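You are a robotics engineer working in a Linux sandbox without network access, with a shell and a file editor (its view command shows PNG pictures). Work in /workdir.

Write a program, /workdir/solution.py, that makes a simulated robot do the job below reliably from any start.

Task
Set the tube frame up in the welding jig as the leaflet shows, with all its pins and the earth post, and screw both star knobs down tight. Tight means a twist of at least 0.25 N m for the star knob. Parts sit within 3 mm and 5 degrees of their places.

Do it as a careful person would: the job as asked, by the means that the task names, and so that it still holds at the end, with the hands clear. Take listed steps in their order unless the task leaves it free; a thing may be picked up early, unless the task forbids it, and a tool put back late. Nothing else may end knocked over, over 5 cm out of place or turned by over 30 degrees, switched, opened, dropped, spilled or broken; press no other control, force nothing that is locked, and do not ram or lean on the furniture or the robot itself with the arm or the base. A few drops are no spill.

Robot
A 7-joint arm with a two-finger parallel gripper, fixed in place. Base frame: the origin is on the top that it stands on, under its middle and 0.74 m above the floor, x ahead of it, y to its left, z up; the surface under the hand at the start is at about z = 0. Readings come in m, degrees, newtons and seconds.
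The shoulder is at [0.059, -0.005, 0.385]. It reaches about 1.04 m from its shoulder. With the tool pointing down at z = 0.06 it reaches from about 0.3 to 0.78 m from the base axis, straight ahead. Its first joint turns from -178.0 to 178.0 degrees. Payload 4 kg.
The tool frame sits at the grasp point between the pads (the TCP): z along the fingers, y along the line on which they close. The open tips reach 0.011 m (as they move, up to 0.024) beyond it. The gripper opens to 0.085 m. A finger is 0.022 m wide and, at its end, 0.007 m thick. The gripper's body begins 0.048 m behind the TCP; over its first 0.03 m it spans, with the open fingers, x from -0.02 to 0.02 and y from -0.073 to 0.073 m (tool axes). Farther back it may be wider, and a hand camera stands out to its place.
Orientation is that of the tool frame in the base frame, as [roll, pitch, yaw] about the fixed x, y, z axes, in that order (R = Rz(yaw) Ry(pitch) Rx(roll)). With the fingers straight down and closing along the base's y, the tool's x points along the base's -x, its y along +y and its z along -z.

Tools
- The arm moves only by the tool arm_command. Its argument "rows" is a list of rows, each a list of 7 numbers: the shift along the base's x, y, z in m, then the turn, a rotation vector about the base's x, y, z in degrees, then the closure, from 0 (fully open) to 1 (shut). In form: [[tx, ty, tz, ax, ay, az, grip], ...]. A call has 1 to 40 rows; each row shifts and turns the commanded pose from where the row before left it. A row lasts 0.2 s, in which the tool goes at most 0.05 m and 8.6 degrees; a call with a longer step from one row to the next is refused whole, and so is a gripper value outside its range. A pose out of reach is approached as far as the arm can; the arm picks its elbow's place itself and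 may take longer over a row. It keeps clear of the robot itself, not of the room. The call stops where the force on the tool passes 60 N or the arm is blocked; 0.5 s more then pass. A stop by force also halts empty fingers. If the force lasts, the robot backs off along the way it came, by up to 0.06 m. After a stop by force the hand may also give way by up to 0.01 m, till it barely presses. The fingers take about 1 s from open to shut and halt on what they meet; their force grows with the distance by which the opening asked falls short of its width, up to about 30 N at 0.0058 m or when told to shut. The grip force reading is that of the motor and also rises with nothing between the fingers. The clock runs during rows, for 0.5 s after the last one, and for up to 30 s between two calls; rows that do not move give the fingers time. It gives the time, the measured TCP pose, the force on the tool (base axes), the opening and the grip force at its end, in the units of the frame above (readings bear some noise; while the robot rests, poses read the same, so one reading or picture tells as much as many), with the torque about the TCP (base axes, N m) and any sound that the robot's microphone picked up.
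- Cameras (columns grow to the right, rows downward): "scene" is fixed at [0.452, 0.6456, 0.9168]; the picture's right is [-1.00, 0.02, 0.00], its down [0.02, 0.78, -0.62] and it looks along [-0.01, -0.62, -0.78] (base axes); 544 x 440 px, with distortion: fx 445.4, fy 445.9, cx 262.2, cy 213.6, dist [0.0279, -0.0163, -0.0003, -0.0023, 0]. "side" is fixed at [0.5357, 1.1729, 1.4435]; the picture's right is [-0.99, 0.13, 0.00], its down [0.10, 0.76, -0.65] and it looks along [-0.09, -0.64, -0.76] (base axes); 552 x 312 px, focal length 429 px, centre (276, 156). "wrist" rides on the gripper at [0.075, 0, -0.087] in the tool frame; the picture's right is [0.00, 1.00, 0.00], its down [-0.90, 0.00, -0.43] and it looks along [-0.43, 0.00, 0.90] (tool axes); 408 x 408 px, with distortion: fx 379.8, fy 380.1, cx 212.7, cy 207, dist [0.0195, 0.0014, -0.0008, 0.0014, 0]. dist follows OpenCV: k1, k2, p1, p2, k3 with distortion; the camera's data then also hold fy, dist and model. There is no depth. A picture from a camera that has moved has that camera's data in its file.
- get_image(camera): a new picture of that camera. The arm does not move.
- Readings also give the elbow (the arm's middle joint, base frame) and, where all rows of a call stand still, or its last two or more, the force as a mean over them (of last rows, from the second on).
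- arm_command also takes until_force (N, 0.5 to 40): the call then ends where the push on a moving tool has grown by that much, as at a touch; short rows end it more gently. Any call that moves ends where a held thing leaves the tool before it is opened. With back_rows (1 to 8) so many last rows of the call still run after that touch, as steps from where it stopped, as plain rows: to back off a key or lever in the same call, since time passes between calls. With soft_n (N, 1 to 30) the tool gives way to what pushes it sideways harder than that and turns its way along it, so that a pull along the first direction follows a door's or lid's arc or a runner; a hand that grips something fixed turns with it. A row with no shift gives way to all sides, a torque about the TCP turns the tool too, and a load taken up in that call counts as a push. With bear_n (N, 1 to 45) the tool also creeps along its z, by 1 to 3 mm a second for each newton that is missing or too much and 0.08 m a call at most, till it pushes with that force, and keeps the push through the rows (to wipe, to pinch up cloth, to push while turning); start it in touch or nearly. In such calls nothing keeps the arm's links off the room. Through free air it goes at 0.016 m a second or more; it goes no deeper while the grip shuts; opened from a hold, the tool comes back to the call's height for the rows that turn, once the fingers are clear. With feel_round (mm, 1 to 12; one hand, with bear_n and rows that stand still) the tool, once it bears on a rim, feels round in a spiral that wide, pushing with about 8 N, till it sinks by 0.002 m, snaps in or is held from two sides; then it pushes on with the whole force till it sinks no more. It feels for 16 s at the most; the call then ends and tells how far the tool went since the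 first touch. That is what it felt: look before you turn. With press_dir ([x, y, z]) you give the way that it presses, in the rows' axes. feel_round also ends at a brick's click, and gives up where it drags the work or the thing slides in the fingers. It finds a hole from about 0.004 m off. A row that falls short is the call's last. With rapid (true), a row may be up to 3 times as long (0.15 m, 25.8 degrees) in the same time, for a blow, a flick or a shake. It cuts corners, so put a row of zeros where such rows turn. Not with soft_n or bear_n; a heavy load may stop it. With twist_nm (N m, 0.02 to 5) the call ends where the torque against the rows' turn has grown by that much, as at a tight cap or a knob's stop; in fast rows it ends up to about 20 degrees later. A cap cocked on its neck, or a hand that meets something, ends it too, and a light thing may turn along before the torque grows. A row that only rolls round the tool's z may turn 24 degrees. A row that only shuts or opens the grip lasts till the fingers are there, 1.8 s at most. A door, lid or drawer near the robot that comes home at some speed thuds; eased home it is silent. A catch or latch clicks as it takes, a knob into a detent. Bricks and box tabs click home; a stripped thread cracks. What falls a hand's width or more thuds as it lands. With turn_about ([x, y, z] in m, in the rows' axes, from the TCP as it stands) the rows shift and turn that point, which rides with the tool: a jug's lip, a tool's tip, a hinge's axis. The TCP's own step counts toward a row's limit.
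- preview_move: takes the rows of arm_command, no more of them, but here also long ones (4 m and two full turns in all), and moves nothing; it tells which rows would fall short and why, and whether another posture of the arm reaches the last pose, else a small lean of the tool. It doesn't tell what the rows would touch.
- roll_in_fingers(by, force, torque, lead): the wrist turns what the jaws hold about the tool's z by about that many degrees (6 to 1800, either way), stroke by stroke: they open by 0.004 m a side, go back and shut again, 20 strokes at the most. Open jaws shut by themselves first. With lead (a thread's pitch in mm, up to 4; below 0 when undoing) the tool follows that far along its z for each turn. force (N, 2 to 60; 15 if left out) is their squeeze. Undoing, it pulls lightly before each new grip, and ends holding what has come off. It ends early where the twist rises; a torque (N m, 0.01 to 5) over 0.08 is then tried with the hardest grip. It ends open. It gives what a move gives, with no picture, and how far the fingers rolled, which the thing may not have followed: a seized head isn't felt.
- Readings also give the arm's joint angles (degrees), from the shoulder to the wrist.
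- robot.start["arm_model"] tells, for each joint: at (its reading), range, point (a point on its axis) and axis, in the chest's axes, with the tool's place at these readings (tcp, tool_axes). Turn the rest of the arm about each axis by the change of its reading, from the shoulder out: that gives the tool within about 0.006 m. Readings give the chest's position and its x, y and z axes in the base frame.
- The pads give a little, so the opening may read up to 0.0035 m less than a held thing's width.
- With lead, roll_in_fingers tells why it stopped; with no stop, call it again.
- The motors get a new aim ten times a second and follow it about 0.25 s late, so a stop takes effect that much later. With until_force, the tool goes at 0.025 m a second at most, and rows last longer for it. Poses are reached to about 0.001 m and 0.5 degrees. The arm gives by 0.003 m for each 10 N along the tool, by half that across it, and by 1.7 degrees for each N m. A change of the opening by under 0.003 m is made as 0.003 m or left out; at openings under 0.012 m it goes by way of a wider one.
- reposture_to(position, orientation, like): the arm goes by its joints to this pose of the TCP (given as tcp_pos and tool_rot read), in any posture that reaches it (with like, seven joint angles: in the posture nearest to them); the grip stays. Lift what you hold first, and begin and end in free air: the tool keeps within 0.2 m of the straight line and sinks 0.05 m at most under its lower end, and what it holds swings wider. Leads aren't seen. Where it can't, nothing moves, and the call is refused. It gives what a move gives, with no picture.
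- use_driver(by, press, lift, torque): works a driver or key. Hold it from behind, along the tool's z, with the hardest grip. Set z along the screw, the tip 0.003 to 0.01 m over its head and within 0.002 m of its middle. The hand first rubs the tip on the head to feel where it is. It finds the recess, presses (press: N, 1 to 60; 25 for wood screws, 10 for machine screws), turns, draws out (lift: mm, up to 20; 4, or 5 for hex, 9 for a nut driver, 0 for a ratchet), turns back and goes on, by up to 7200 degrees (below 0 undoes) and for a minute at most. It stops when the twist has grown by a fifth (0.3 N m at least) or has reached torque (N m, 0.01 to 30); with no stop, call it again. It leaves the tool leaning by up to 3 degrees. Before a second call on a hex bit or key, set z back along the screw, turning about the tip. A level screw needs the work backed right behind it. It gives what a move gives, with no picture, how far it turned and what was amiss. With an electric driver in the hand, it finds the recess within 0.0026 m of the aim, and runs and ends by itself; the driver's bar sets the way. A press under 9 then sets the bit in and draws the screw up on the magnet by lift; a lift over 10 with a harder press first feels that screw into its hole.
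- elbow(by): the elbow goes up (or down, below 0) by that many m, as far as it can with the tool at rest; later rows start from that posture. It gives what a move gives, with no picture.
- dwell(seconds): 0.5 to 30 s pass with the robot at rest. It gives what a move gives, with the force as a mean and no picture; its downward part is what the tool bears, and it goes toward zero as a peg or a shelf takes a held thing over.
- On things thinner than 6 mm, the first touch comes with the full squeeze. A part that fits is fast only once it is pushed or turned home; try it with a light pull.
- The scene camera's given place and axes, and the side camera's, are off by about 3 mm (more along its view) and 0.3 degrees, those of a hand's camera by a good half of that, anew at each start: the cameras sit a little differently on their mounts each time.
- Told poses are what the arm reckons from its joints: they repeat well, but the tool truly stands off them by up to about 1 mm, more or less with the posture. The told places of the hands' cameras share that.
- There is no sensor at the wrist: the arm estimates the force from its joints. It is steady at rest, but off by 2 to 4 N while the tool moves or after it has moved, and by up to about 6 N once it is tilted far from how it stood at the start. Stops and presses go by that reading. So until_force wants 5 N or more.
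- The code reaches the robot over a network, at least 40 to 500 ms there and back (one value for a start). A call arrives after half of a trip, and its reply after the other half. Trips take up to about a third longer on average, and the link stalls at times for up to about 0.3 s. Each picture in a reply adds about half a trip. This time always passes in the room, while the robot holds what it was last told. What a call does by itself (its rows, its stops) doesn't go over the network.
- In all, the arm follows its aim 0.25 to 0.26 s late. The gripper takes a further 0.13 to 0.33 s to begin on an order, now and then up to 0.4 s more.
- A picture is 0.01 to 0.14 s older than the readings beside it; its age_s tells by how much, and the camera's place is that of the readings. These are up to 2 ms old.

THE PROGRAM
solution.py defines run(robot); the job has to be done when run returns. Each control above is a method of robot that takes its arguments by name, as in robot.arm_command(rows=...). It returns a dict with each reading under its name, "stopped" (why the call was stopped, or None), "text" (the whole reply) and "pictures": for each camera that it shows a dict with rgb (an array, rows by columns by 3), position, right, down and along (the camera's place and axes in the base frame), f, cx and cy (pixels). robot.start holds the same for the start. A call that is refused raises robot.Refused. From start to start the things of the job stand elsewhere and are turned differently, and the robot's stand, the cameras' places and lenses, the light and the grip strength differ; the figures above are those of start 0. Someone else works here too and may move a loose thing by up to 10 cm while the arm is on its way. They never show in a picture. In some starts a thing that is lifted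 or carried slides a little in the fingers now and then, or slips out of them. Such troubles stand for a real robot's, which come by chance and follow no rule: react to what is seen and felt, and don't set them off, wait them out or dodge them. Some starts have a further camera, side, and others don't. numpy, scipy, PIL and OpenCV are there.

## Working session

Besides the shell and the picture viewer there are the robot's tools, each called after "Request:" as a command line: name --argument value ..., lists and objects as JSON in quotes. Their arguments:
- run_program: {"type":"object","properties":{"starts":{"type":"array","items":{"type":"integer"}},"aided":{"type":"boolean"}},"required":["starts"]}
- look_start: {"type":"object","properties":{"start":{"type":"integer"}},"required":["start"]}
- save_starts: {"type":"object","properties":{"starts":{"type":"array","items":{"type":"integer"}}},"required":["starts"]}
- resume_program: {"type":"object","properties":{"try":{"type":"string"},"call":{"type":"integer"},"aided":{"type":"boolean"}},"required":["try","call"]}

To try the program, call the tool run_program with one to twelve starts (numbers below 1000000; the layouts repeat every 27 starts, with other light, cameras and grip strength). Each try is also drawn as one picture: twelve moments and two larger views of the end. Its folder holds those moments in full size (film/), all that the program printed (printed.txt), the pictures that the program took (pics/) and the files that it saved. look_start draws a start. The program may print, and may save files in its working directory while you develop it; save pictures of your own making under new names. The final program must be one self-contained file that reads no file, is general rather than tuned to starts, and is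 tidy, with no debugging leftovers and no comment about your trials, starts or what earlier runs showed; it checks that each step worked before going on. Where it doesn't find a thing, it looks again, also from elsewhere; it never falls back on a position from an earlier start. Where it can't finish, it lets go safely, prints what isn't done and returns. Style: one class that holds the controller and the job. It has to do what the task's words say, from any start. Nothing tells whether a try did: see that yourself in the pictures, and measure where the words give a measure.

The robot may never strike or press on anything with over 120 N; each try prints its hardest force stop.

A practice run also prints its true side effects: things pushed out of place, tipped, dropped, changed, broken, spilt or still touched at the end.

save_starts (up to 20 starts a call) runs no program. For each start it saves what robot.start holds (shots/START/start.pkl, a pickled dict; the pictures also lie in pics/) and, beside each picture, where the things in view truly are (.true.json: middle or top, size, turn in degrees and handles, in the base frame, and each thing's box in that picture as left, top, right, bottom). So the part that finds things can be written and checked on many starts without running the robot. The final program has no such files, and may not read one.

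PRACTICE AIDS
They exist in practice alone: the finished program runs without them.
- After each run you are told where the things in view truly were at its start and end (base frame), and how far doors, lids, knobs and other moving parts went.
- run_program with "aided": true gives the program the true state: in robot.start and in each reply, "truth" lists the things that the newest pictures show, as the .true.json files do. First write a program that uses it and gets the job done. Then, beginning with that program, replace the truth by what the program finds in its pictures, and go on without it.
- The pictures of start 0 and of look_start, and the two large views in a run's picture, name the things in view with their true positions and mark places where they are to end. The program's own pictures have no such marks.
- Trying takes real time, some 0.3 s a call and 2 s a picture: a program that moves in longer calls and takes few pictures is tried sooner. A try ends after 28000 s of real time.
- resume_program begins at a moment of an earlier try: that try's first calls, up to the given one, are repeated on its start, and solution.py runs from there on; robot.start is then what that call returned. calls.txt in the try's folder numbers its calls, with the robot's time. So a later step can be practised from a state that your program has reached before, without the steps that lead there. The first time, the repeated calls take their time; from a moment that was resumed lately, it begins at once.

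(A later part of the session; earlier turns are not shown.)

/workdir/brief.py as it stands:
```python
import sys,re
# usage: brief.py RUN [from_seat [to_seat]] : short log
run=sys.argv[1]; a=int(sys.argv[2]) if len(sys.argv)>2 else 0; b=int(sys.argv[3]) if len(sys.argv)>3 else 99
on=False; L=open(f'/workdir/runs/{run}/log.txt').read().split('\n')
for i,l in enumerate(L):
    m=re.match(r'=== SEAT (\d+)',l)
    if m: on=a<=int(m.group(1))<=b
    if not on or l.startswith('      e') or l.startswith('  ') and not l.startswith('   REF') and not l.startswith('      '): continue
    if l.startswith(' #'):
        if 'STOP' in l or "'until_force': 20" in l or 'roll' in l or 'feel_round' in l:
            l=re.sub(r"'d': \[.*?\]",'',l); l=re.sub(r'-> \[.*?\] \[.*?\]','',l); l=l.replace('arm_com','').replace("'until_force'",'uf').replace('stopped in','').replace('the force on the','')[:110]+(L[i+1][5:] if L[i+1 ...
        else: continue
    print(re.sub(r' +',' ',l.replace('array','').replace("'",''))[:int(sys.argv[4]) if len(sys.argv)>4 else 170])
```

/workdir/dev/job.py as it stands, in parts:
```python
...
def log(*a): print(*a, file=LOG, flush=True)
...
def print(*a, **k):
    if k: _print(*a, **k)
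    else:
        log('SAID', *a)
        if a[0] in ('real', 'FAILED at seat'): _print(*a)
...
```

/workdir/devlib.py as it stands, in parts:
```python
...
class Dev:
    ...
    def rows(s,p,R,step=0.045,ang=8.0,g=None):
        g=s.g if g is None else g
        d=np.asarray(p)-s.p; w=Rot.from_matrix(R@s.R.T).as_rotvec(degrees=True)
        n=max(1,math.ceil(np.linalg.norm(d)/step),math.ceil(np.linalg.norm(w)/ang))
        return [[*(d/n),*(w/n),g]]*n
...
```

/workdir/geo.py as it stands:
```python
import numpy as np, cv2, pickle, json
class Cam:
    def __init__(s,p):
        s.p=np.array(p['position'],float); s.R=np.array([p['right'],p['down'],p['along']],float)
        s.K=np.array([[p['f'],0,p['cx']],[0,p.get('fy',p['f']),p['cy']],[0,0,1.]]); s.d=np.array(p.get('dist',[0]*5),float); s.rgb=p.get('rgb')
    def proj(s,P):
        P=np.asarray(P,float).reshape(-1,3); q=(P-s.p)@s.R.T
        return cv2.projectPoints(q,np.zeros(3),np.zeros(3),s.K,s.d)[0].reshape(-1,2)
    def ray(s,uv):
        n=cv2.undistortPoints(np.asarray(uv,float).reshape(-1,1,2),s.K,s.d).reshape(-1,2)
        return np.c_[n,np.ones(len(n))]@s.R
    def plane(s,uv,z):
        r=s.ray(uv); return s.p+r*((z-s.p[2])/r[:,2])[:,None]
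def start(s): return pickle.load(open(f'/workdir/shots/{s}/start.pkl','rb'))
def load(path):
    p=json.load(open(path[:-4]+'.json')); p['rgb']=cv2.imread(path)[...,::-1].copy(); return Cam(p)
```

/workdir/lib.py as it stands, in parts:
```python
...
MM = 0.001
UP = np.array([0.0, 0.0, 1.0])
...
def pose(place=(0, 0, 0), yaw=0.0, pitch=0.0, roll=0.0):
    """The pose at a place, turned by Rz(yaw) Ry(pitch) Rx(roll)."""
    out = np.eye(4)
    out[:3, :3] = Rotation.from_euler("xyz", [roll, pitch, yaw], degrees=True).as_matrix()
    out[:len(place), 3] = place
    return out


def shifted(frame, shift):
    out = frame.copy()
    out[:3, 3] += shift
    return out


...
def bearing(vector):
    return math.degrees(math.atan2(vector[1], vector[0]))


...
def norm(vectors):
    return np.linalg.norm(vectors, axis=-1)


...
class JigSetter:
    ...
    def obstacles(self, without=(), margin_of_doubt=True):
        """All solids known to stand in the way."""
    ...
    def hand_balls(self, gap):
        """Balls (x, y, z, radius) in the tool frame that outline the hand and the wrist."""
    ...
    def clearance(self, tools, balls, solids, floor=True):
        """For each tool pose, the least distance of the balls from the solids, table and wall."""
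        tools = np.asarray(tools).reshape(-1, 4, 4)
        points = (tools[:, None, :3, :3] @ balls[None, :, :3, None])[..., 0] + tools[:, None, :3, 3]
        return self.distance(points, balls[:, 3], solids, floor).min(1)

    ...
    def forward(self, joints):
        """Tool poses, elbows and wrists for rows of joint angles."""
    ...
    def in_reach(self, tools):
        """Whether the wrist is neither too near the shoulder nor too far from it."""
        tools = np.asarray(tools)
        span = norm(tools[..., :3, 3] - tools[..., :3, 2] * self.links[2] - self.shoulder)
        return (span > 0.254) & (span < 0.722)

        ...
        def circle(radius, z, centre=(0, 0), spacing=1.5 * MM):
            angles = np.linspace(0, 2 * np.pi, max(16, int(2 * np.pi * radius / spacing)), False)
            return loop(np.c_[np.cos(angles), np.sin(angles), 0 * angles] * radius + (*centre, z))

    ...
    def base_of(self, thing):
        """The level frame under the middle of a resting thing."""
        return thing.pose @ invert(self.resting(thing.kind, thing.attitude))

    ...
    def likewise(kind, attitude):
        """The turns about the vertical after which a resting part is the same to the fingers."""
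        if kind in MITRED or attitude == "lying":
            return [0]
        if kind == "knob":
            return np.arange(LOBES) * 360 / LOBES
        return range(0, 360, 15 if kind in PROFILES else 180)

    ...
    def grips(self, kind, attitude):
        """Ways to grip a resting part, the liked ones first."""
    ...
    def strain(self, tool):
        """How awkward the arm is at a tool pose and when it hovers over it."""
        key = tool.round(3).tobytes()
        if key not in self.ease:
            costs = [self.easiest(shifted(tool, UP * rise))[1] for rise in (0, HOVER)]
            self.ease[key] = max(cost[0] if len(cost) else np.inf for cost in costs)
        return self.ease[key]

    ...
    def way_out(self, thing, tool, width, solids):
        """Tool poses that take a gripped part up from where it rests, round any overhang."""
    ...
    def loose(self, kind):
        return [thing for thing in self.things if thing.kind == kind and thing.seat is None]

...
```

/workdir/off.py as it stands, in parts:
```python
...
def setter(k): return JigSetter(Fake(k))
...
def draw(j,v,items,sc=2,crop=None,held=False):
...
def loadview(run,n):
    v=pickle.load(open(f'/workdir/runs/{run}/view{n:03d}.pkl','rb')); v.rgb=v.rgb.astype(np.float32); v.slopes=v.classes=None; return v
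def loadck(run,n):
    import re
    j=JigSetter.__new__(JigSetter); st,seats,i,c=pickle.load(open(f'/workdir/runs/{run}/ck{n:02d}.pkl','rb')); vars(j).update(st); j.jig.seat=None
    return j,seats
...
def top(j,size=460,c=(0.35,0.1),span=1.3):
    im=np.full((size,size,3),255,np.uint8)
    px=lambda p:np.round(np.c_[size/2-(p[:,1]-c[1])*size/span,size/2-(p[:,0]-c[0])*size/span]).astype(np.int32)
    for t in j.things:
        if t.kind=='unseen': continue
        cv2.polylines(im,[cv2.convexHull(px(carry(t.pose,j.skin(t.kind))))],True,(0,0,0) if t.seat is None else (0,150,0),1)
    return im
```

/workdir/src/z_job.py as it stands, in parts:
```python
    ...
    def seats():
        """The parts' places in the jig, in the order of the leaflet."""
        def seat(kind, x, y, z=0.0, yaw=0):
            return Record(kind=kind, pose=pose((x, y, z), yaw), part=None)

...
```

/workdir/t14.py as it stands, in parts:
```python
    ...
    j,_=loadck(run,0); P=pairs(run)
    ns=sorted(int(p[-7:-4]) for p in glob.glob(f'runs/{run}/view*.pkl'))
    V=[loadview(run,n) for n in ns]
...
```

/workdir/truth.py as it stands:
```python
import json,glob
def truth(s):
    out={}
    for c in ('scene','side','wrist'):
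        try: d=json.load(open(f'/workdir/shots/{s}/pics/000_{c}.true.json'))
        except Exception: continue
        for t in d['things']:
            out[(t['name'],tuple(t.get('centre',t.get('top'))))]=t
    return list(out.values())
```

View /workdir/v/a.png

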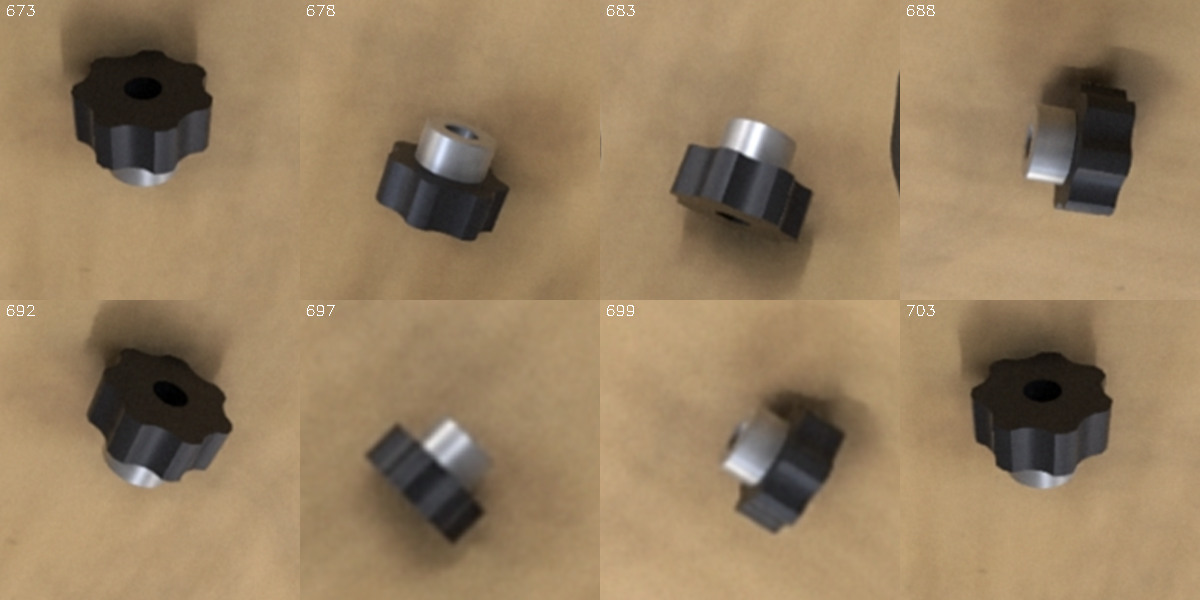

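```bash
cd /workdir && cat > t23.py <<'E'
from off import *
import sys,time
ims=[]
for a in sys.argv[1:]:
    run,n=a.split(':'); j,seats=loadck(run,int(n)); seat=seats[int(n)]
    im=top(j,460)
    px=lambda p:tuple(np.round([230-(p[1]-0.1)*460/1.3,230-(p[0]-0.35)*460/1.3]).astype(int))
    cv2.rectangle(im,px((-0.1,-0.137)),px((0.122,0.213)),(200,0,0),1); cv2.circle(im,px(j.shoulder),3,(200,0,0),-1)
    for t in j.loose(seat.kind):
        cv2.circle(im,px(t.pose[:3,3]),12,(0,0,255),1); print(run,t.kind,t.attitude,t.pose[:3,3]*1000,round(bearing(j.base_of(t)[:,0])),t.racked,t.doubt,round(float(t.score),2))
    cv2.putText(im,a[4:],(5,15),0,.5,(0,0,0)); ims.append(im)
while len(ims)%3: ims.append(ims[0]*0)
cv2.imwrite('v/a.png',np.vstack([np.hstack(ims[i:i+3]) for i in range(0,len(ims),3)]))
E
python3 t23.py 022_start0:9 022_start5:7 022_start25:6 022_start16:7 022_start11:17 022_start6:15
```

```text
022_start0 long upright [ 381.1016 -199.9117    1.1306] 46 False 0.0015 1.5
022_start5 pin lying [178.599  215.5782  12.9603] 104 False 0.0015 1.27
022_start25 pin lying [282.4857 548.5055  11.0592] 96 False 0.0015 1.28
022_start25 pin lying [541.915  191.3858  11.0592] -89 False 0.0015 1.18
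022_start16 pin upright [ 657.3412 -119.8685    1.0183] -135 False 0.0015 1.01
022_start11 knob upright [132.8839 172.4943   1.3656] -83 False 0.0015 1.37
022_start6 bar upright [551.4967  54.7807   2.0615] -45 False 0.0015 1.63
```

View /workdir/v/a.png

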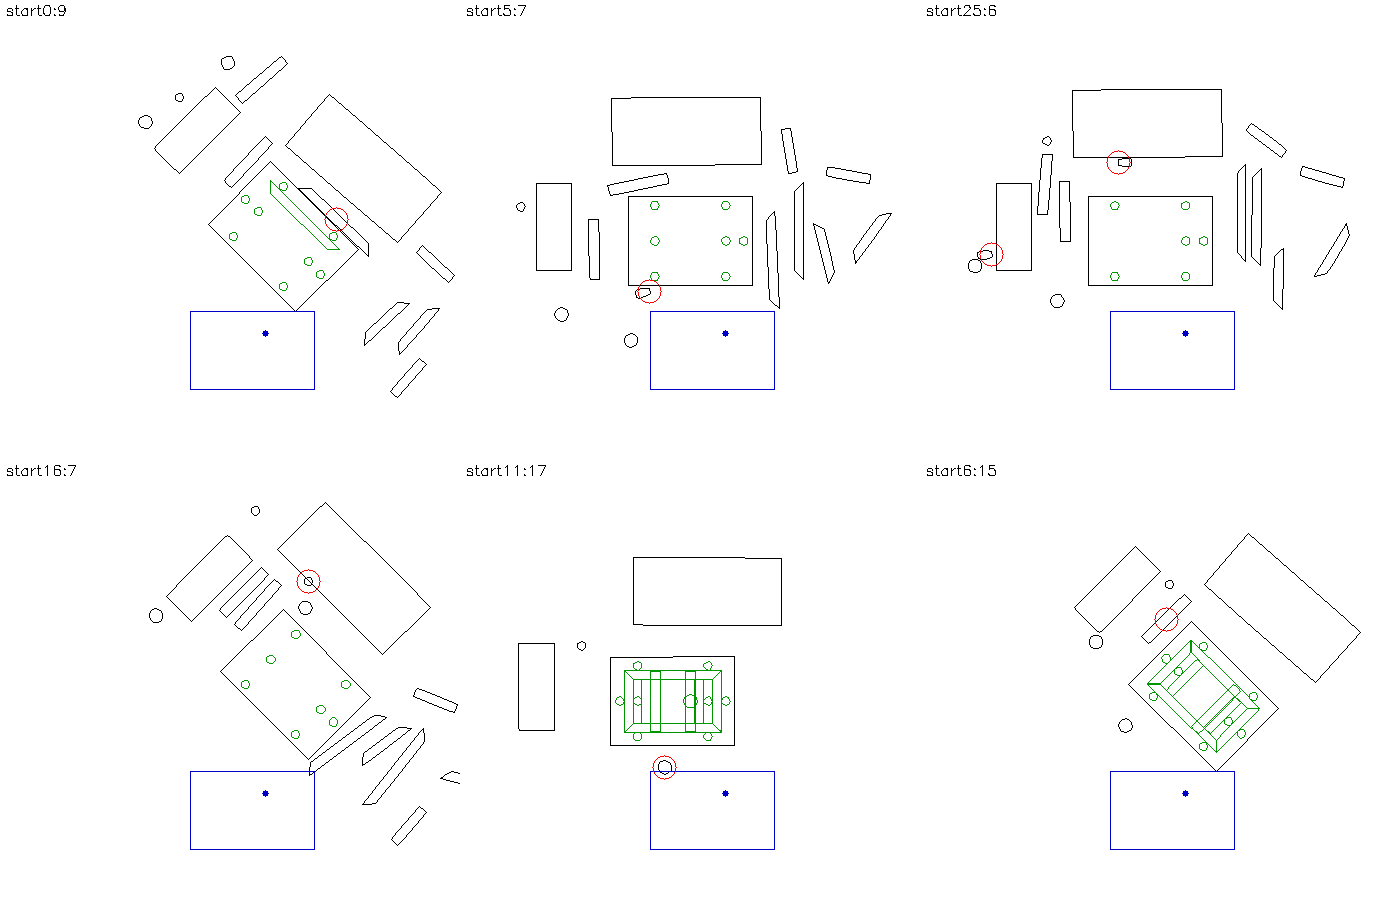

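```bash
cd /workdir && cat > t24.py <<'E'
from off import *
import sys,time
run,n=sys.argv[1].split(':'); j,seats=loadck(run,int(n)); seat=seats[int(n)]
for t in j.loose(seat.kind):
    solids=j.obstacles([t]); rows=[]
    for g in j.grips(t.kind,t.attitude):
        for turn in j.likewise(t.kind,t.attitude):
            tool=j.base_of(t)@pose(yaw=turn)@g.tool
            path=[shifted(tool,UP*r*MM) for r in (0,7,15,25,40,60,85)]
            room=j.clearance(path,j.hand_balls(g.width+0.005),solids,False)
            if room[0]>-0.004: rows.append((round(room[0]*1000,1),round(room.min()*1000,1),g.place,g.yaw,g.tilt,round(bearing(tool[:,0])),j.in_reach(path).all(),round(j.strain(tool),1),j.way_out(t,tool,g.width,j.obstacles([t],False)) is not None if room.min()>0 else None))
    print(t.kind,t.pose[:3,3],len(rows))
    for r in sorted(rows,key=lambda r:-r[1])[:14]: print('  ',*r)
print(j.limits)
E
python3 t24.py 022_start11:17; python3 brief.py 022_start6 14 15 150 | head -40; python3 brief.py 022_start16 6 6 220 | head -30
```

```text
knob [0.1329 0.1725 0.0014] 19
   -2.1 -4.7 0 0 10 174 False inf None
   -2.1 -4.7 0 180 -10 -6 False inf None
   1.9 -5.6 0 0 17 174 False inf None
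   1.9 -5.6 0 180 -17 -6 False inf None
   5.9 -6.2 0 0 24 174 True 1.6 None
   -3.5 -6.2 0 180 -24 -6 True 0.9 None
   -1.0 -6.3 0 0 38 174 True 2.4 None
   0.4 -6.4 0 0 31 174 True 2.0 None
   -2.8 -11.3 0 180 17 -160 True 1.5 None
   -2.8 -11.3 0 0 -17 20 True 0.8 None
   -0.5 -11.9 0 180 24 -160 True 1.9 None
   -3.5 -11.9 0 0 -24 20 True 0.1 None
   0.3 -12.1 0 180 31 -160 True 2.3 None
   0.9 -15.6 0 0 38 -135 True 2.8 None
[[-175. -126. -175.    2. -175. -117. -175.]
 [ 175.  126.  175.  145.  175.  117.  175.]]
=== SEAT 14 bar [50. 0. 25.] call 499
PLAN 0.6s (bar, upright, ([556.27, 136.81, 2.06]), seat, cost 1.5, tilt, -5, -5, open 40, hand, ([ 1.29, -0. , 27.48]), 1)
RELOC 0.2s True bar upright [557.86 137.93 2.06] yaw 142.6 score 1.47
PLAN 0.2s (bar, upright, ([557.86, 137.93, 2.06]), seat, cost 1.6, tilt, -5, -5, open 40, hand, ([ 1.51, -0. , 29.97]), 1)
RELOC 0.2s True bar upright [557.74 138. 2.06] yaw 142.6 score 1.47
 #509 t1124 {} F [1.2 3.1 0.7] gap 0.0 Tz 0.13 STOP row 7: the held thing left the tool; the commanded pos e [-0.12 0.37 0.65] [ 0.04 -0.28 -0.25]
SAID bar: it has slipped
REVIEW 4.5s missing {}
PLAN 0.5s (bar, upright, ([556.41, 138.01, 2.06]), seat, cost 1.2, tilt, -5, -5, open 46, hand, ([ 1.29, -0. , 27.48]), 1)
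RELOC 0.2s True bar upright [556.68 137.33 2.06] yaw 142.6 score 1.46
PLAN 0.2s (bar, upright, ([556.68, 137.33, 2.06]), seat, cost 1.2, tilt, -5, -5, open 46, hand, ([ 1.29, -0. , 27.48]), 1)
RELOC 0.3s True bar upright [556.8 137.27 2.06] yaw 142.6 score 1.48
HOLD [-0.22 -0.07 0.55 -0. -0.27 0. ] like 0.57
JIG [-0.39 -0.28 0.21 0. -0. -0.01]
 #532 t1164 {uf: 20, } F [-1.3 -0.1 2.1] gap 28.1 Tz 0.23 e [ 0.12 -0.11 1.03] [ 0.19 0.05 -0.14]
HOLD [0.06 0.01 0.2 0. 0.01 0.01] like 0.50
ENTER True
JIG [-0.31 -0.27 0.15 0.01 0. -0.04]
SAID seen bar [-0.2 -0.3] -0.2 0.68
=== SEAT 15 bar [-50. 0. 25.] call 536
PLAN 0.3s (bar, upright, ([551.5 , 54.78, 2.06]), seat, cost 1.4, tilt, 0, 0, open 46, hand, ([ 0. , -0. , 29.12]), 1)
RELOC 0.2s True bar upright [551.45 54.59 2.06] yaw 135.1 score 1.54
PLAN 0.3s (bar, upright, ([551.45, 54.59, 2.06]), seat, cost 1.4, tilt, 0, 0, open 46, hand, ([ 0. , -0. , 29.12]), 1)
RELOC 0.2s True bar upright [551.72 54.45 2.06] yaw 135.1 score 1.54
HOLD [-0.04 0.01 -0.78 -0. -1.51 0.01] like 0.56
JIG [-0.37 -0.52 0.07 0.01 -0. -0.04]
 #550 t1189 {} F [ 1. -0.1 2.1] gap 0.0 Tz 0.08 STOP row 2: the held thing left the tool; the commanded e [ 0.28 -0.55 0.66] [ 0.14 -0.13 0.03]
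 #551 t1192 {uf: 20, } F [0.4 0.6 2.2] gap 0.0 Tz 0.09 STOP row 8: tool changed by as much as was asked; e [ 0.48 -0.95 16.16] [0.14 0.01 0.02]
SAID bar: it has slipped
REVIEW 2.3s missing {bar: 1}
REVIEW 8.9s missing {bar: 1}
PLAN 0.0s None
SAID bar: found no way to grip it
REVIEW 2.1s missing {bar: 1}
REVIEW 8.8s missing {bar: 1}
PLAN 0.0s None
SAID bar: found no way to grip it
REVIEW 2.0s missing {bar: 1}
REVIEW 7.8s missing {bar: 1}
PLAN 0.0s None
=== SEAT 6 pin [-100. 0. -18.] call 127
PLAN 69.7s (pin, lying, ([728.53, 30.36, 13.02]), spot, cost 8.5, tilt, 0, 0, open 42, hand, ([29.5 , -0. , 14.41]), 1)
RELOC 0.3s True pin lying [727.74 28.67 13.02] yaw -45.4 score 1.20
HOLD [-0.13 0.11 0.3 0. -0.02 0.01] like 0.42
PLAN 61.7s (pin, lying, ([461.48, 272.42, 13.02]), spot, cost 5.9, tilt, -17, 73, open 42, hand, ([-27.09, -0. , 25.59]), 1)
RELOC 0.2s True pin lying [461.77 271.76 13.02] yaw -145.6 score 1.24
 REFUSED reposture_to it found no way there; nothing moved [20.90456073741903, 53.70350756337529, 5.872066536808828, 101.22903039022475, 111.6603117841849, -49.68344629508511, 27.30580058536617]
 REFUSED reposture_to it found no way there; nothing moved [24.30195276961285, 54.41372365249915, 12.149799961680667, 101.22903039022475, 107.88788054447843, -53.46551080765427, 29.478584275638795]
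 REFUSED reposture_to it found no way there; nothing moved [24.50736578283451, 50.65069643489543, 12.899584956682585, 103.65251824563151, 108.68540930455688, -54.723483596381755, 28.76034653977075]
 REFUSED reposture_to it found no way there; nothing moved [20.730999646053785, 49.84684263106427, 6.134579830762715, 103.65251824563151, 112.08939712464081, -50.805172693237814, 26.376859045925556]
 REFUSED reposture_to it found no way there; nothing moved [20.149742602240334, 44.95356831620976, 6.576190411881083, 106.95045676936462, 113.0217876779057, -52.33446684740732, 25.613598226179818]
SAID pin: the arm found no way to the place
 REFUSED reposture_to it found no way there; nothing moved [16.906556697539457, 30.7761961867744, -23.14946752496587, 120.9702095492737, 43.358349004918125, 17.576159744261417, 138.12069541962893]
 REFUSED reposture_to it found no way there; nothing moved [2.645035514599499, 25.190853360936728, -41.63047132103094, 118.90935259783953, 38.35805238816451, 29.582877499017457, 142.88977416256728]
HOLD [-0.09 0.09 0.59 -0. 0.63 -0. ] like 0.52
REVIEW 0.9s missing {}
PLAN 4.8s (pin, upright, ([403.78, 346.74, 1.02]), seat, cost 1.0, tilt, 0, 0, open 42, hand, ([ 0. , -0. , 44.41]), 1)
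RELOC 0.2s True pin upright [404.05 346.59 1.02] yaw -0.0 score 1.36
HOLD [ 0.11 0.08 0.31 -0. -0.42 0. ] like 0.55
JIG [ 0.05 0.09 0.11 0. 0. -0. ]
 #180 t462 {uf: 20, } F [-1.7 -1.6 3.3] gap 24.0 Tz 0.30 e [-0.15 -0.17 1.1 ] [-0.1 0.02 -0.23]
ENTER True
JIG [ 0.06 0.12 0.11 -0.01 0. -0.02]
SAID seen pin [-0.2 0.2] -0.0 0.6
```

```bash
cd /workdir && grep -n "PLAN 61.7s" runs/022_start16/log.txt; sed -n '/PLAN 61.7s/,/REVIEW/p' runs/022_start16/log.txt | grep -v "^      e" | sed 's/[0-9]\{10,\}//g' | cut -c1-200; grep -c REFUSED runs/022*/log.txt
```

```text
265:PLAN 61.7s ('pin', 'lying', array([461.48, 272.42,  13.02]), 'spot', 'cost 5.9', 'tilt', -17, 73, 'open 42', 'hand', array([-27.09,  -0.  ,  25.59]), 1)
PLAN 61.7s ('pin', 'lying', array([461.48, 272.42,  13.02]), 'spot', 'cost 5.9', 'tilt', -17, 73, 'open 42', 'hand', array([-27.09,  -0.  ,  25.59]), 1)
 #143 t378 arm_com {'d': [0.0, 0.0, 0.0, 0.0, 0.0, 0.0, 0.51]} -> [436.6 255.9 111.1] [179.9   0.   34.2] F [-1.2 -1.3 -1.4] gap 42.3 Tz -0.04   
 #144 t383 repostu {} -> [433.9 253.7 114.5] [ 179.8   17.1 -145.8] F [-0.8 -0.6  0.4] gap 42.3 Tz 0.27 q [ 27  40 -10 123  87   6  95]  
 #145 image
RELOC 0.2s True pin lying [461.77 271.76  13.02] yaw -145.6 score 1.24
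 #146 t385 arm_com {'d': [0.2, -0.5, -25.0, 0.0, 0.0, -0.3, 0.51]} -> [433.9 253.5  89.8] [ 179.9   17.  -146.3] F [1.2 1.2 1.5] gap 42.3 Tz 0.31   
 #147 t388 arm_com {'until_force': 8, 'd': [0.0, 0.0, -60.0, 0.0, 0.0, 0.0, 0.51]} -> [434.1 253.   29. ] [ 179.9   17.  -146.4] F [-0.4  0.3  1. ] gap 42.3 Tz 0.22   
 #148 t390 arm_com {'d': [0.0, 0.0, 0.0, 0.0, 0.0, 0.0, 1.0]} -> [434.1 253.   29.1] [ 179.9   17.  -146.4] F [-0.1  0.6  1.3] gap 23.7 Tz 0.23   
 #149 t392 arm_com {'d': [0.0, 0.0, 85.0, 0.0, 0.0, 0.0, 1.0]} -> [434.2 253.3 114.5] [ 179.9   17.  -146.4] F [-1.2 -0.2 -1.1] gap 23.7 Tz 0.12   
   REFUSED reposture_to it found no way there; nothing moved [20., 53., 5., 101., 111., -49., 27.]
   REFUSED reposture_to it found no way there; nothing moved [24., 54., 12., 101., 107., -53., 29.]
   REFUSED reposture_to it found no way there; nothing moved [24., 50., 12., 103., 108., -54., 28.]
   REFUSED reposture_to it found no way there; nothing moved [20., 49., 6., 103., 112., -50., 26.]
   REFUSED reposture_to it found no way there; nothing moved [20., 44., 6., 106., 113., -52., 25.]
SAID pin: the arm found no way to the place
 #150 t394 arm_com {'d': [0.0, 0.0, 0.0, 0.0, 0.0, 0.0, 1.0]} -> [434.3 253.  114.3] [ 179.9   17.  -146.4] F [-1.1 -0.2 -1.1] gap 23.7 Tz 0.11   
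   REFUSED reposture_to it found no way there; nothing moved [16., 30., -23., 120., 43., 17., 138.]
   REFUSED reposture_to it found no way there; nothing moved [2., 25., -41., 118., 38., 29., 142.]
 #151 t397 repostu {} -> [457.1 262.4 171.2] [ 179.8   21.8 -148.8] F [ 1.  -0.9 -1.6] gap 23.7 Tz 0.25 q [ 14  36 -27 121  78  17 104]  
 #152 t400 repostu {} -> [416.7 242.8 250.6] [ 179.6   17.3 -146.4] F [ 1.1 -1.6 -2.3] gap 23.7 Tz 0.28 q [ -9  32 -60 119  54  37 129]  
 #153 t403 repostu {} -> [354.6 373.3 167.9] [139.2  -7.  171.9] F [-0.9  0.8 -2.8] gap 23.7 Tz 0.18 q [  2  48 -39 126  50 -11  93]  
 #154 t406 repostu {} -> [355.3 402.5 134.7] [134.3 -48.5 134.6] F [-1.6  2.6 -1.6] gap 23.7 Tz 0.02 q [ 11  66 -20 134  43 -59  61]  
 #155 t410 repostu {} -> [394.7 332.  119.6] [-179.8  -73.    60.1] F [-0.6  0.9 -0.6] gap 23.7 Tz 0.11 q [  20   82   -2  140   39 -106   28]  
 #156 t411 arm_com {'d': [0.0, 0.0, -43.0, 0.0, 0.0, 0.0, 1.0]} -> [395.  332.3  76.5] [-179.8  -73.    60.1] F [ 0.7 -0.3 -0.9] gap 23.7 Tz 0.56   
 #157 image
HOLD [-0.09  0.09  0.59 -0.    0.63 -0.  ] like 0.52
 #158 t414 arm_com {'until_force': 8, 'd': [-0.3, -0.4, -43.6, -0.5, 0.3, 0.0, 1.0]} -> [395.1 332.6  33.9] [-179.5  -72.6   59.9] F [-0.1  1.8  2.5] gap 23.7 Tz 0.45   
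 #159 t415 arm_com {'d': [0.0, 0.0, 0.0, 0.0, 0.0, 0.0, 0.62]} -> [395.  332.4  32.9] [-179.5  -72.6   59.9] F [-0.2  0.8 -0.8] gap 32.7 Tz 0.49   
 #160 t417 arm_com {'d': [0.0, 0.0, 85.0, 0.0, 0.0, 0.0, 0.62]} -> [394.8 331.8 118.2] [-179.5  -72.5   59.9] F [ 1.2  0.8 -1. ] gap 32.4 Tz 0.37   
 #161 t419 arm_com {'d': [0.0, 0.0, 0.0, 0.0, 0.0, 0.0, 0.0]} -> [395.  332.  117.9] [-179.6  -72.6   59.9] F [ 0.2 -0.3 -1.5] gap 85.2 Tz 0.38   
 #162 t422 repostu {} -> [486.9 321.8 103.2] [155.4 -47.9  88.6] F [-1.3  1.8  0.4] gap 85.2 Tz 0.07 q [  5  62 -21 129  23 -50  47]  
 #163 t426 repostu {} -> [503.4 288.8 192.6] [164.5 -30.8  89.2] F [ 0.3  0.6 -1.3] gap 85.2 Tz 0.15 q [ -4  41 -35 117  13   0  53]  
 #164 t429 repostu {} -> [372.3 287.7 357.1] [180.  -25.6  99.8] F [0.3 2.  0. ] gap 85.2 Tz 0.13 q [-13  20 -50 106 -10  51  72]  
 #165 t431 repostu {} -> [400.7 301.9 352. ] [-180.   -25.3   99.8] F [-1.9 -0.6 -1.5] gap 85.2 Tz -0.07 q [ 13  19 -16 101 -23  55  84]  
 #166 image
 #167 t436 repostu {} -> [434.3 399.5 261.4] [179.9  -0.7  60. ] F [-0.8 -1.2 -0.1] gap 85.2 Tz 0.21 q [47 39  0 78  0 62 14]  
 #168 image
REVIEW 0.9s missing {}
runs/022_start0/log.txt:0
runs/022_start1/log.txt:1
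runs/022_start11/log.txt:13
runs/022_start12/log.txt:0
runs/022_start13/log.txt:0
runs/022_start16/log.txt:7
runs/022_start17/log.txt:0
runs/022_start25/log.txt:0
runs/022_start5/log.txt:0
runs/022_start6/log.txt:0
runs/022_start7/log.txt:0
runs/022_start9/log.txt:9
```

```bash
cd /workdir && cat > t25.py <<'E'
from off import *
import re,glob
for f in sorted(glob.glob('runs/0[12]*/log.txt')):
    L=open(f).read().split('\n'); q=None; j=None
    for l in L:
        m=re.search(r'q \[([-\d ]+)\]',l)
        if m and l.startswith(' #'): q=np.array(m.group(1).split(),float); 
        m2=re.search(r'-> \[([^\]]+)\]',l)
        if m2: tcp=np.array(m2.group(1).split(),float)
        if 'REFUSED reposture' in l and q is not None:
            like=np.array(eval(l[l.index('['):]))
            if j is None: j=setter(int(f.split('start')[1].split('/')[0])%27)
            P=j.forward(np.linspace(q,like,20))[0][:,:3,3]*1000
            stale=norm(P[0]-tcp)
            print(f[5:-8],q.astype(int),like.round().astype(int),'stale %.0f'%stale,'z',P[0,2].round(),P[:,2].min().round(),P[-1,2].round(),'end',P[-1,:2].round(),l[24:50])
E
python3 t25.py | cut -c1-210 | tail -45
```

```text
022_start1 [ 42  28   0 128   0  24 -43] [ 53  29 -12 142 -87 -25  27] stale 6 z 160.0 156.0 157.0 end [293. 223.] it found no way there; not
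022_start11 [ 48  53  -2  98  87 -34 -14] [ 50  41  -6 102  47   5 -11] stale 7 z 149.0 149.0 196.0 end [426. 517.] it found no way there; not
022_start11 [ 48  53  -2  98  87 -34 -14] [ 50  41  -7 102  48   5 -18] stale 7 z 149.0 149.0 195.0 end [425. 517.] it found no way there; not
022_start11 [ 48  53  -2  98  87 -34 -14] [ 54  44 -22 102  59   8 -23] stale 7 z 149.0 149.0 187.0 end [243. 596.] it found no way there; not
022_start11 [ 48  53  -2  98  87 -34 -14] [ 54  44 -22 102  59   8 -29] stale 7 z 149.0 149.0 187.0 end [243. 596.] it found no way there; not
022_start11 [ 68  41 -19 124 -86 -12 -92] [ 62  51  -9 112 -20 -35 -66] stale 8 z 115.0 112.0 151.0 end [333. 591.] it found no way there; not
022_start11 [ 68  41 -19 124 -86 -12 -92] [ 59  51 -13 112 -17 -33 -68] stale 8 z 115.0 112.0 146.0 end [307. 595.] it found no way there; not
022_start11 [ 68  41 -19 124 -86 -12 -92] [ 65  52  -4 112 -23 -40 -65] stale 8 z 115.0 110.0 157.0 end [371. 580.] it found no way there; not
022_start11 [ 67  40 -20 127 -78 -12 -99] [ 61  51 -11 114 -15 -36 -72] stale 7 z 118.0 115.0 155.0 end [315. 592.] it found no way there; not
022_start11 [ 67  40 -20 127 -78 -12 -99] [ 58  51 -15 114 -12 -34 -73] stale 7 z 118.0 116.0 152.0 end [288. 597.] it found no way there; not
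022_start11 [ 67  40 -20 127 -78 -12 -99] [ 61  51 -11 114 -15 -37 -71] stale 7 z 118.0 115.0 156.0 end [315. 593.] it found no way there; not
022_start11 [ 67  40 -20 127 -78 -12 -99] [ 58  51 -15 114 -12 -34 -73] stale 7 z 118.0 116.0 153.0 end [289. 597.] it found no way there; not
022_start11 [ 67  40 -20 127 -78 -12 -99] [ 63  58   2 108  11 -56 -56] stale 7 z 118.0 113.0 197.0 end [358. 659.] it found no way there; not
022_start11 [  74   38  -11  128  -68   -7 -111] [ 61  56  -2 108  23 -46 -64] stale 8 z 120.0 118.0 175.0 end [297. 657.] it found no way there; not
022_start16 [ 27  40 -10 123  87   6  95] [ 21  54   6 101 112 -50  27] stale 4 z 114.0 108.0 114.0 end [458. 333.] it found no way there; not
022_start16 [ 27  40 -10 123  87   6  95] [ 24  54  12 101 108 -53  29] stale 4 z 114.0 104.0 110.0 end [463. 327.] it found no way there; not
022_start16 [ 27  40 -10 123  87   6  95] [ 25  51  13 104 109 -55  29] stale 4 z 114.0 112.0 137.0 end [455. 324.] it found no way there; not
022_start16 [ 27  40 -10 123  87   6  95] [ 21  50   6 104 112 -51  26] stale 4 z 114.0 114.0 142.0 end [451. 331.] it found no way there; not
022_start16 [ 27  40 -10 123  87   6  95] [ 20  45   7 107 113 -52  26] stale 4 z 114.0 114.0 176.0 end [439. 323.] it found no way there; not
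022_start16 [ 27  40 -10 123  87   6  95] [ 17  31 -23 121  43  18 138] stale 4 z 114.0 114.0 187.0 end [430. 251.] it found no way there; not
022_start16 [ 27  40 -10 123  87   6  95] [  3  25 -42 119  38  30 143] stale 4 z 114.0 114.0 248.0 end [419. 244.] it found no way there; not
022_start9 [ -7  10 -30 123  -9  42  64] [-50  35 -21 139 -77  -7 -70] stale 5 z 290.0 121.0 121.0 end [ 335. -152.] it found no way there; not
022_start9 [ 43  30 -13 135 -29  -1 -23] [ 53  30 -12 142 -87 -25  27] stale 7 z 155.0 155.0 157.0 end [294. 224.] it found no way there; not
022_start9 [ 43  30 -13 135 -29  -1 -23] [ 37  33 -34 142 -89 -37  28] stale 7 z 155.0 155.0 159.0 end [292. 221.] it found no way there; not
022_start9 [ 43  30 -13 135 -29  -1 -23] [ 26  39 -51 142 -90 -49  28] stale 7 z 155.0 155.0 162.0 end [291. 219.] it found no way there; not
022_start9 [ 43  30 -13 135 -29  -1 -23] [ 57  42 -30 123 -85 -30 -31] stale 7 z 155.0 138.0 138.0 end [210. 441.] it found no way there; not
022_start9 [ 43  30 -13 135 -29  -1 -23] [ 55  37 -33 122 -89 -34 -29] stale 7 z 155.0 155.0 179.0 end [229. 449.] it found no way there; not
022_start9 [ 43  30 -13 135 -29  -1 -23] [ 61  42 -25 116 -89 -32 -26] stale 7 z 155.0 155.0 156.0 end [245. 480.] it found no way there; not
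022_start9 [ 43  30 -13 135 -29  -1 -23] [ 53  39 -41 117 -87 -42 -32] stale 7 z 155.0 155.0 210.0 end [239. 493.] it found no way there; not
022_start9 [ 43  30 -13 135 -29  -1 -23] [ 54  38 -38 117 -89 -41 -29] stale 7 z 155.0 155.0 216.0 end [249. 487.] it found no way there; not
```

```bash
cd /workdir && cat truth.py | head -40; grep SURVEY runs/022_start16/log.txt | cut -c1-1200; python3 -c "
from truth import truth
for t in truth(16): print(t)" | grep -i pin | cut -c1-200
```

```text
import json,glob
def truth(s):
    out={}
    for c in ('scene','side','wrist'):
        try: d=json.load(open(f'/workdir/shots/{s}/pics/000_{c}.true.json'))
        except Exception: continue
        for t in d['things']:
            out[(t['name'],tuple(t.get('centre',t.get('top'))))]=t
    return list(out.values())
SURVEY [('leaflet', 'u', [600.0, -182.0], 0.78), ('rack', 'u', [668.0, 159.0], 1.72), ('bar', 'u', [591.0, 23.0], 1.63), ('bar', 'u', [627.0, 62.0], 1.56), ('cross', 'u', [-33.0, -404.0], 1.54), ('short', 'u', [96.0, -583.0], 1.53), ('pin', 'u', [756.0, 256.0], 1.52), ('knob', 'u', [561.0, 311.0], 1.52), ('cross', 'u', [322.0, -480.0], 1.51), ('knob', 'u', [583.0, -112.0], 1.51), ('pin', 'u', [813.0, 93.0], 1.5), ('long', 'u', [127.0, -369.0], 1.5), ('pin', 'u', [392.0, 154.0], 1.49), ('short', 'u', [199.0, -334.0], 1.47), ('long', 'u', [202.0, -224.0], 1.42), ('pin', 'u', [281.0, 159.0], 1.42), ('pin', 'u', [485.0, 225.0], 1.41), ('post', 'u', [858.0, 29.0], 1.4), ('pin', 'u', [790.0, -1.0], 1.34), ('pin', 'l', [729.0, 30.0], 1.25), ('pin', 'u', [657.0, -120.0], 1.01)]
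{'name': 'stop pin', 'centre': [0.282, 0.159, 0.02], 'size': [0.024, 0.024, 0.039], 'yaw': 54.0, 'tilt': 0, 'foot_top_z': [0.0, 0.039]}
{'name': 'stop pin', 'centre': [0.757, 0.256, 0.02], 'size': [0.024, 0.024, 0.039], 'yaw': -150.0, 'tilt': 0, 'foot_top_z': [0.0, 0.039]}
{'name': 'stop pin', 'centre': [0.814, 0.093, 0.02], 'size': [0.024, 0.024, 0.039], 'yaw': 20.0, 'tilt': 0, 'foot_top_z': [0.0, 0.039]}
{'name': 'stop pin', 'centre': [0.79, -0.002, 0.02], 'size': [0.024, 0.024, 0.039], 'yaw': -163.0, 'tilt': 0, 'foot_top_z': [0.0, 0.039]}
{'name': 'stop pin', 'centre': [0.744, -0.112, 0.02], 'size': [0.024, 0.024, 0.039], 'yaw': -18.0, 'tilt': 0, 'foot_top_z': [0.0, 0.039]}
{'name': 'stop pin', 'centre': [0.485, 0.225, 0.02], 'size': [0.024, 0.024, 0.039], 'yaw': 17.0, 'tilt': 0, 'foot_top_z': [0.0, 0.039]}
{'name': 'stop pin', 'centre': [0.393, 0.155, 0.02], 'size': [0.024, 0.024, 0.039], 'yaw': -141.0, 'tilt': 0, 'foot_top_z': [0.0, 0.039]}
{'name': 'stop pin', 'centre': [0.742, 0.015, 0.012], 'size': [0.024, 0.024, 0.039], 'yaw': -136.0, 'tilt': 90, 'foot_top_z': [-0.005, 0.028]}
```

```bash
cd /workdir && cat > t26.py <<'E'
from off import *
import sys,glob
# views of a run with all known things drawn: RUN ck n...
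run=sys.argv[1]; j,_=loadck(run,int(sys.argv[2])); ims=[]
ns=[int(a) for a in sys.argv[3:]] or sorted(int(f[-7:-4]) for f in glob.glob(f'runs/{run}/view*.pkl'))[:12]
for n in ns:
    v=loadview(run,n); v.camera=v.tool@j.mount
    im=draw(j,v,[(t.kind,t.pose) for t in j.things if t.kind not in('jig','unseen')],0.85 if len(ns)>6 else 1.13)
    cv2.putText(im,str(n),(5,15),0,.5,(255,255,255)); ims.append(im)
c=4 if len(ns)>6 else 3
while len(ims)%c: ims.append(ims[0]*0)
cv2.imwrite('v/a.png',np.vstack([np.hstack(ims[i:i+c]) for i in range(0,len(ims),c)]))
E
python3 t26.py 022_start16 0
```

```text
(no output)
```

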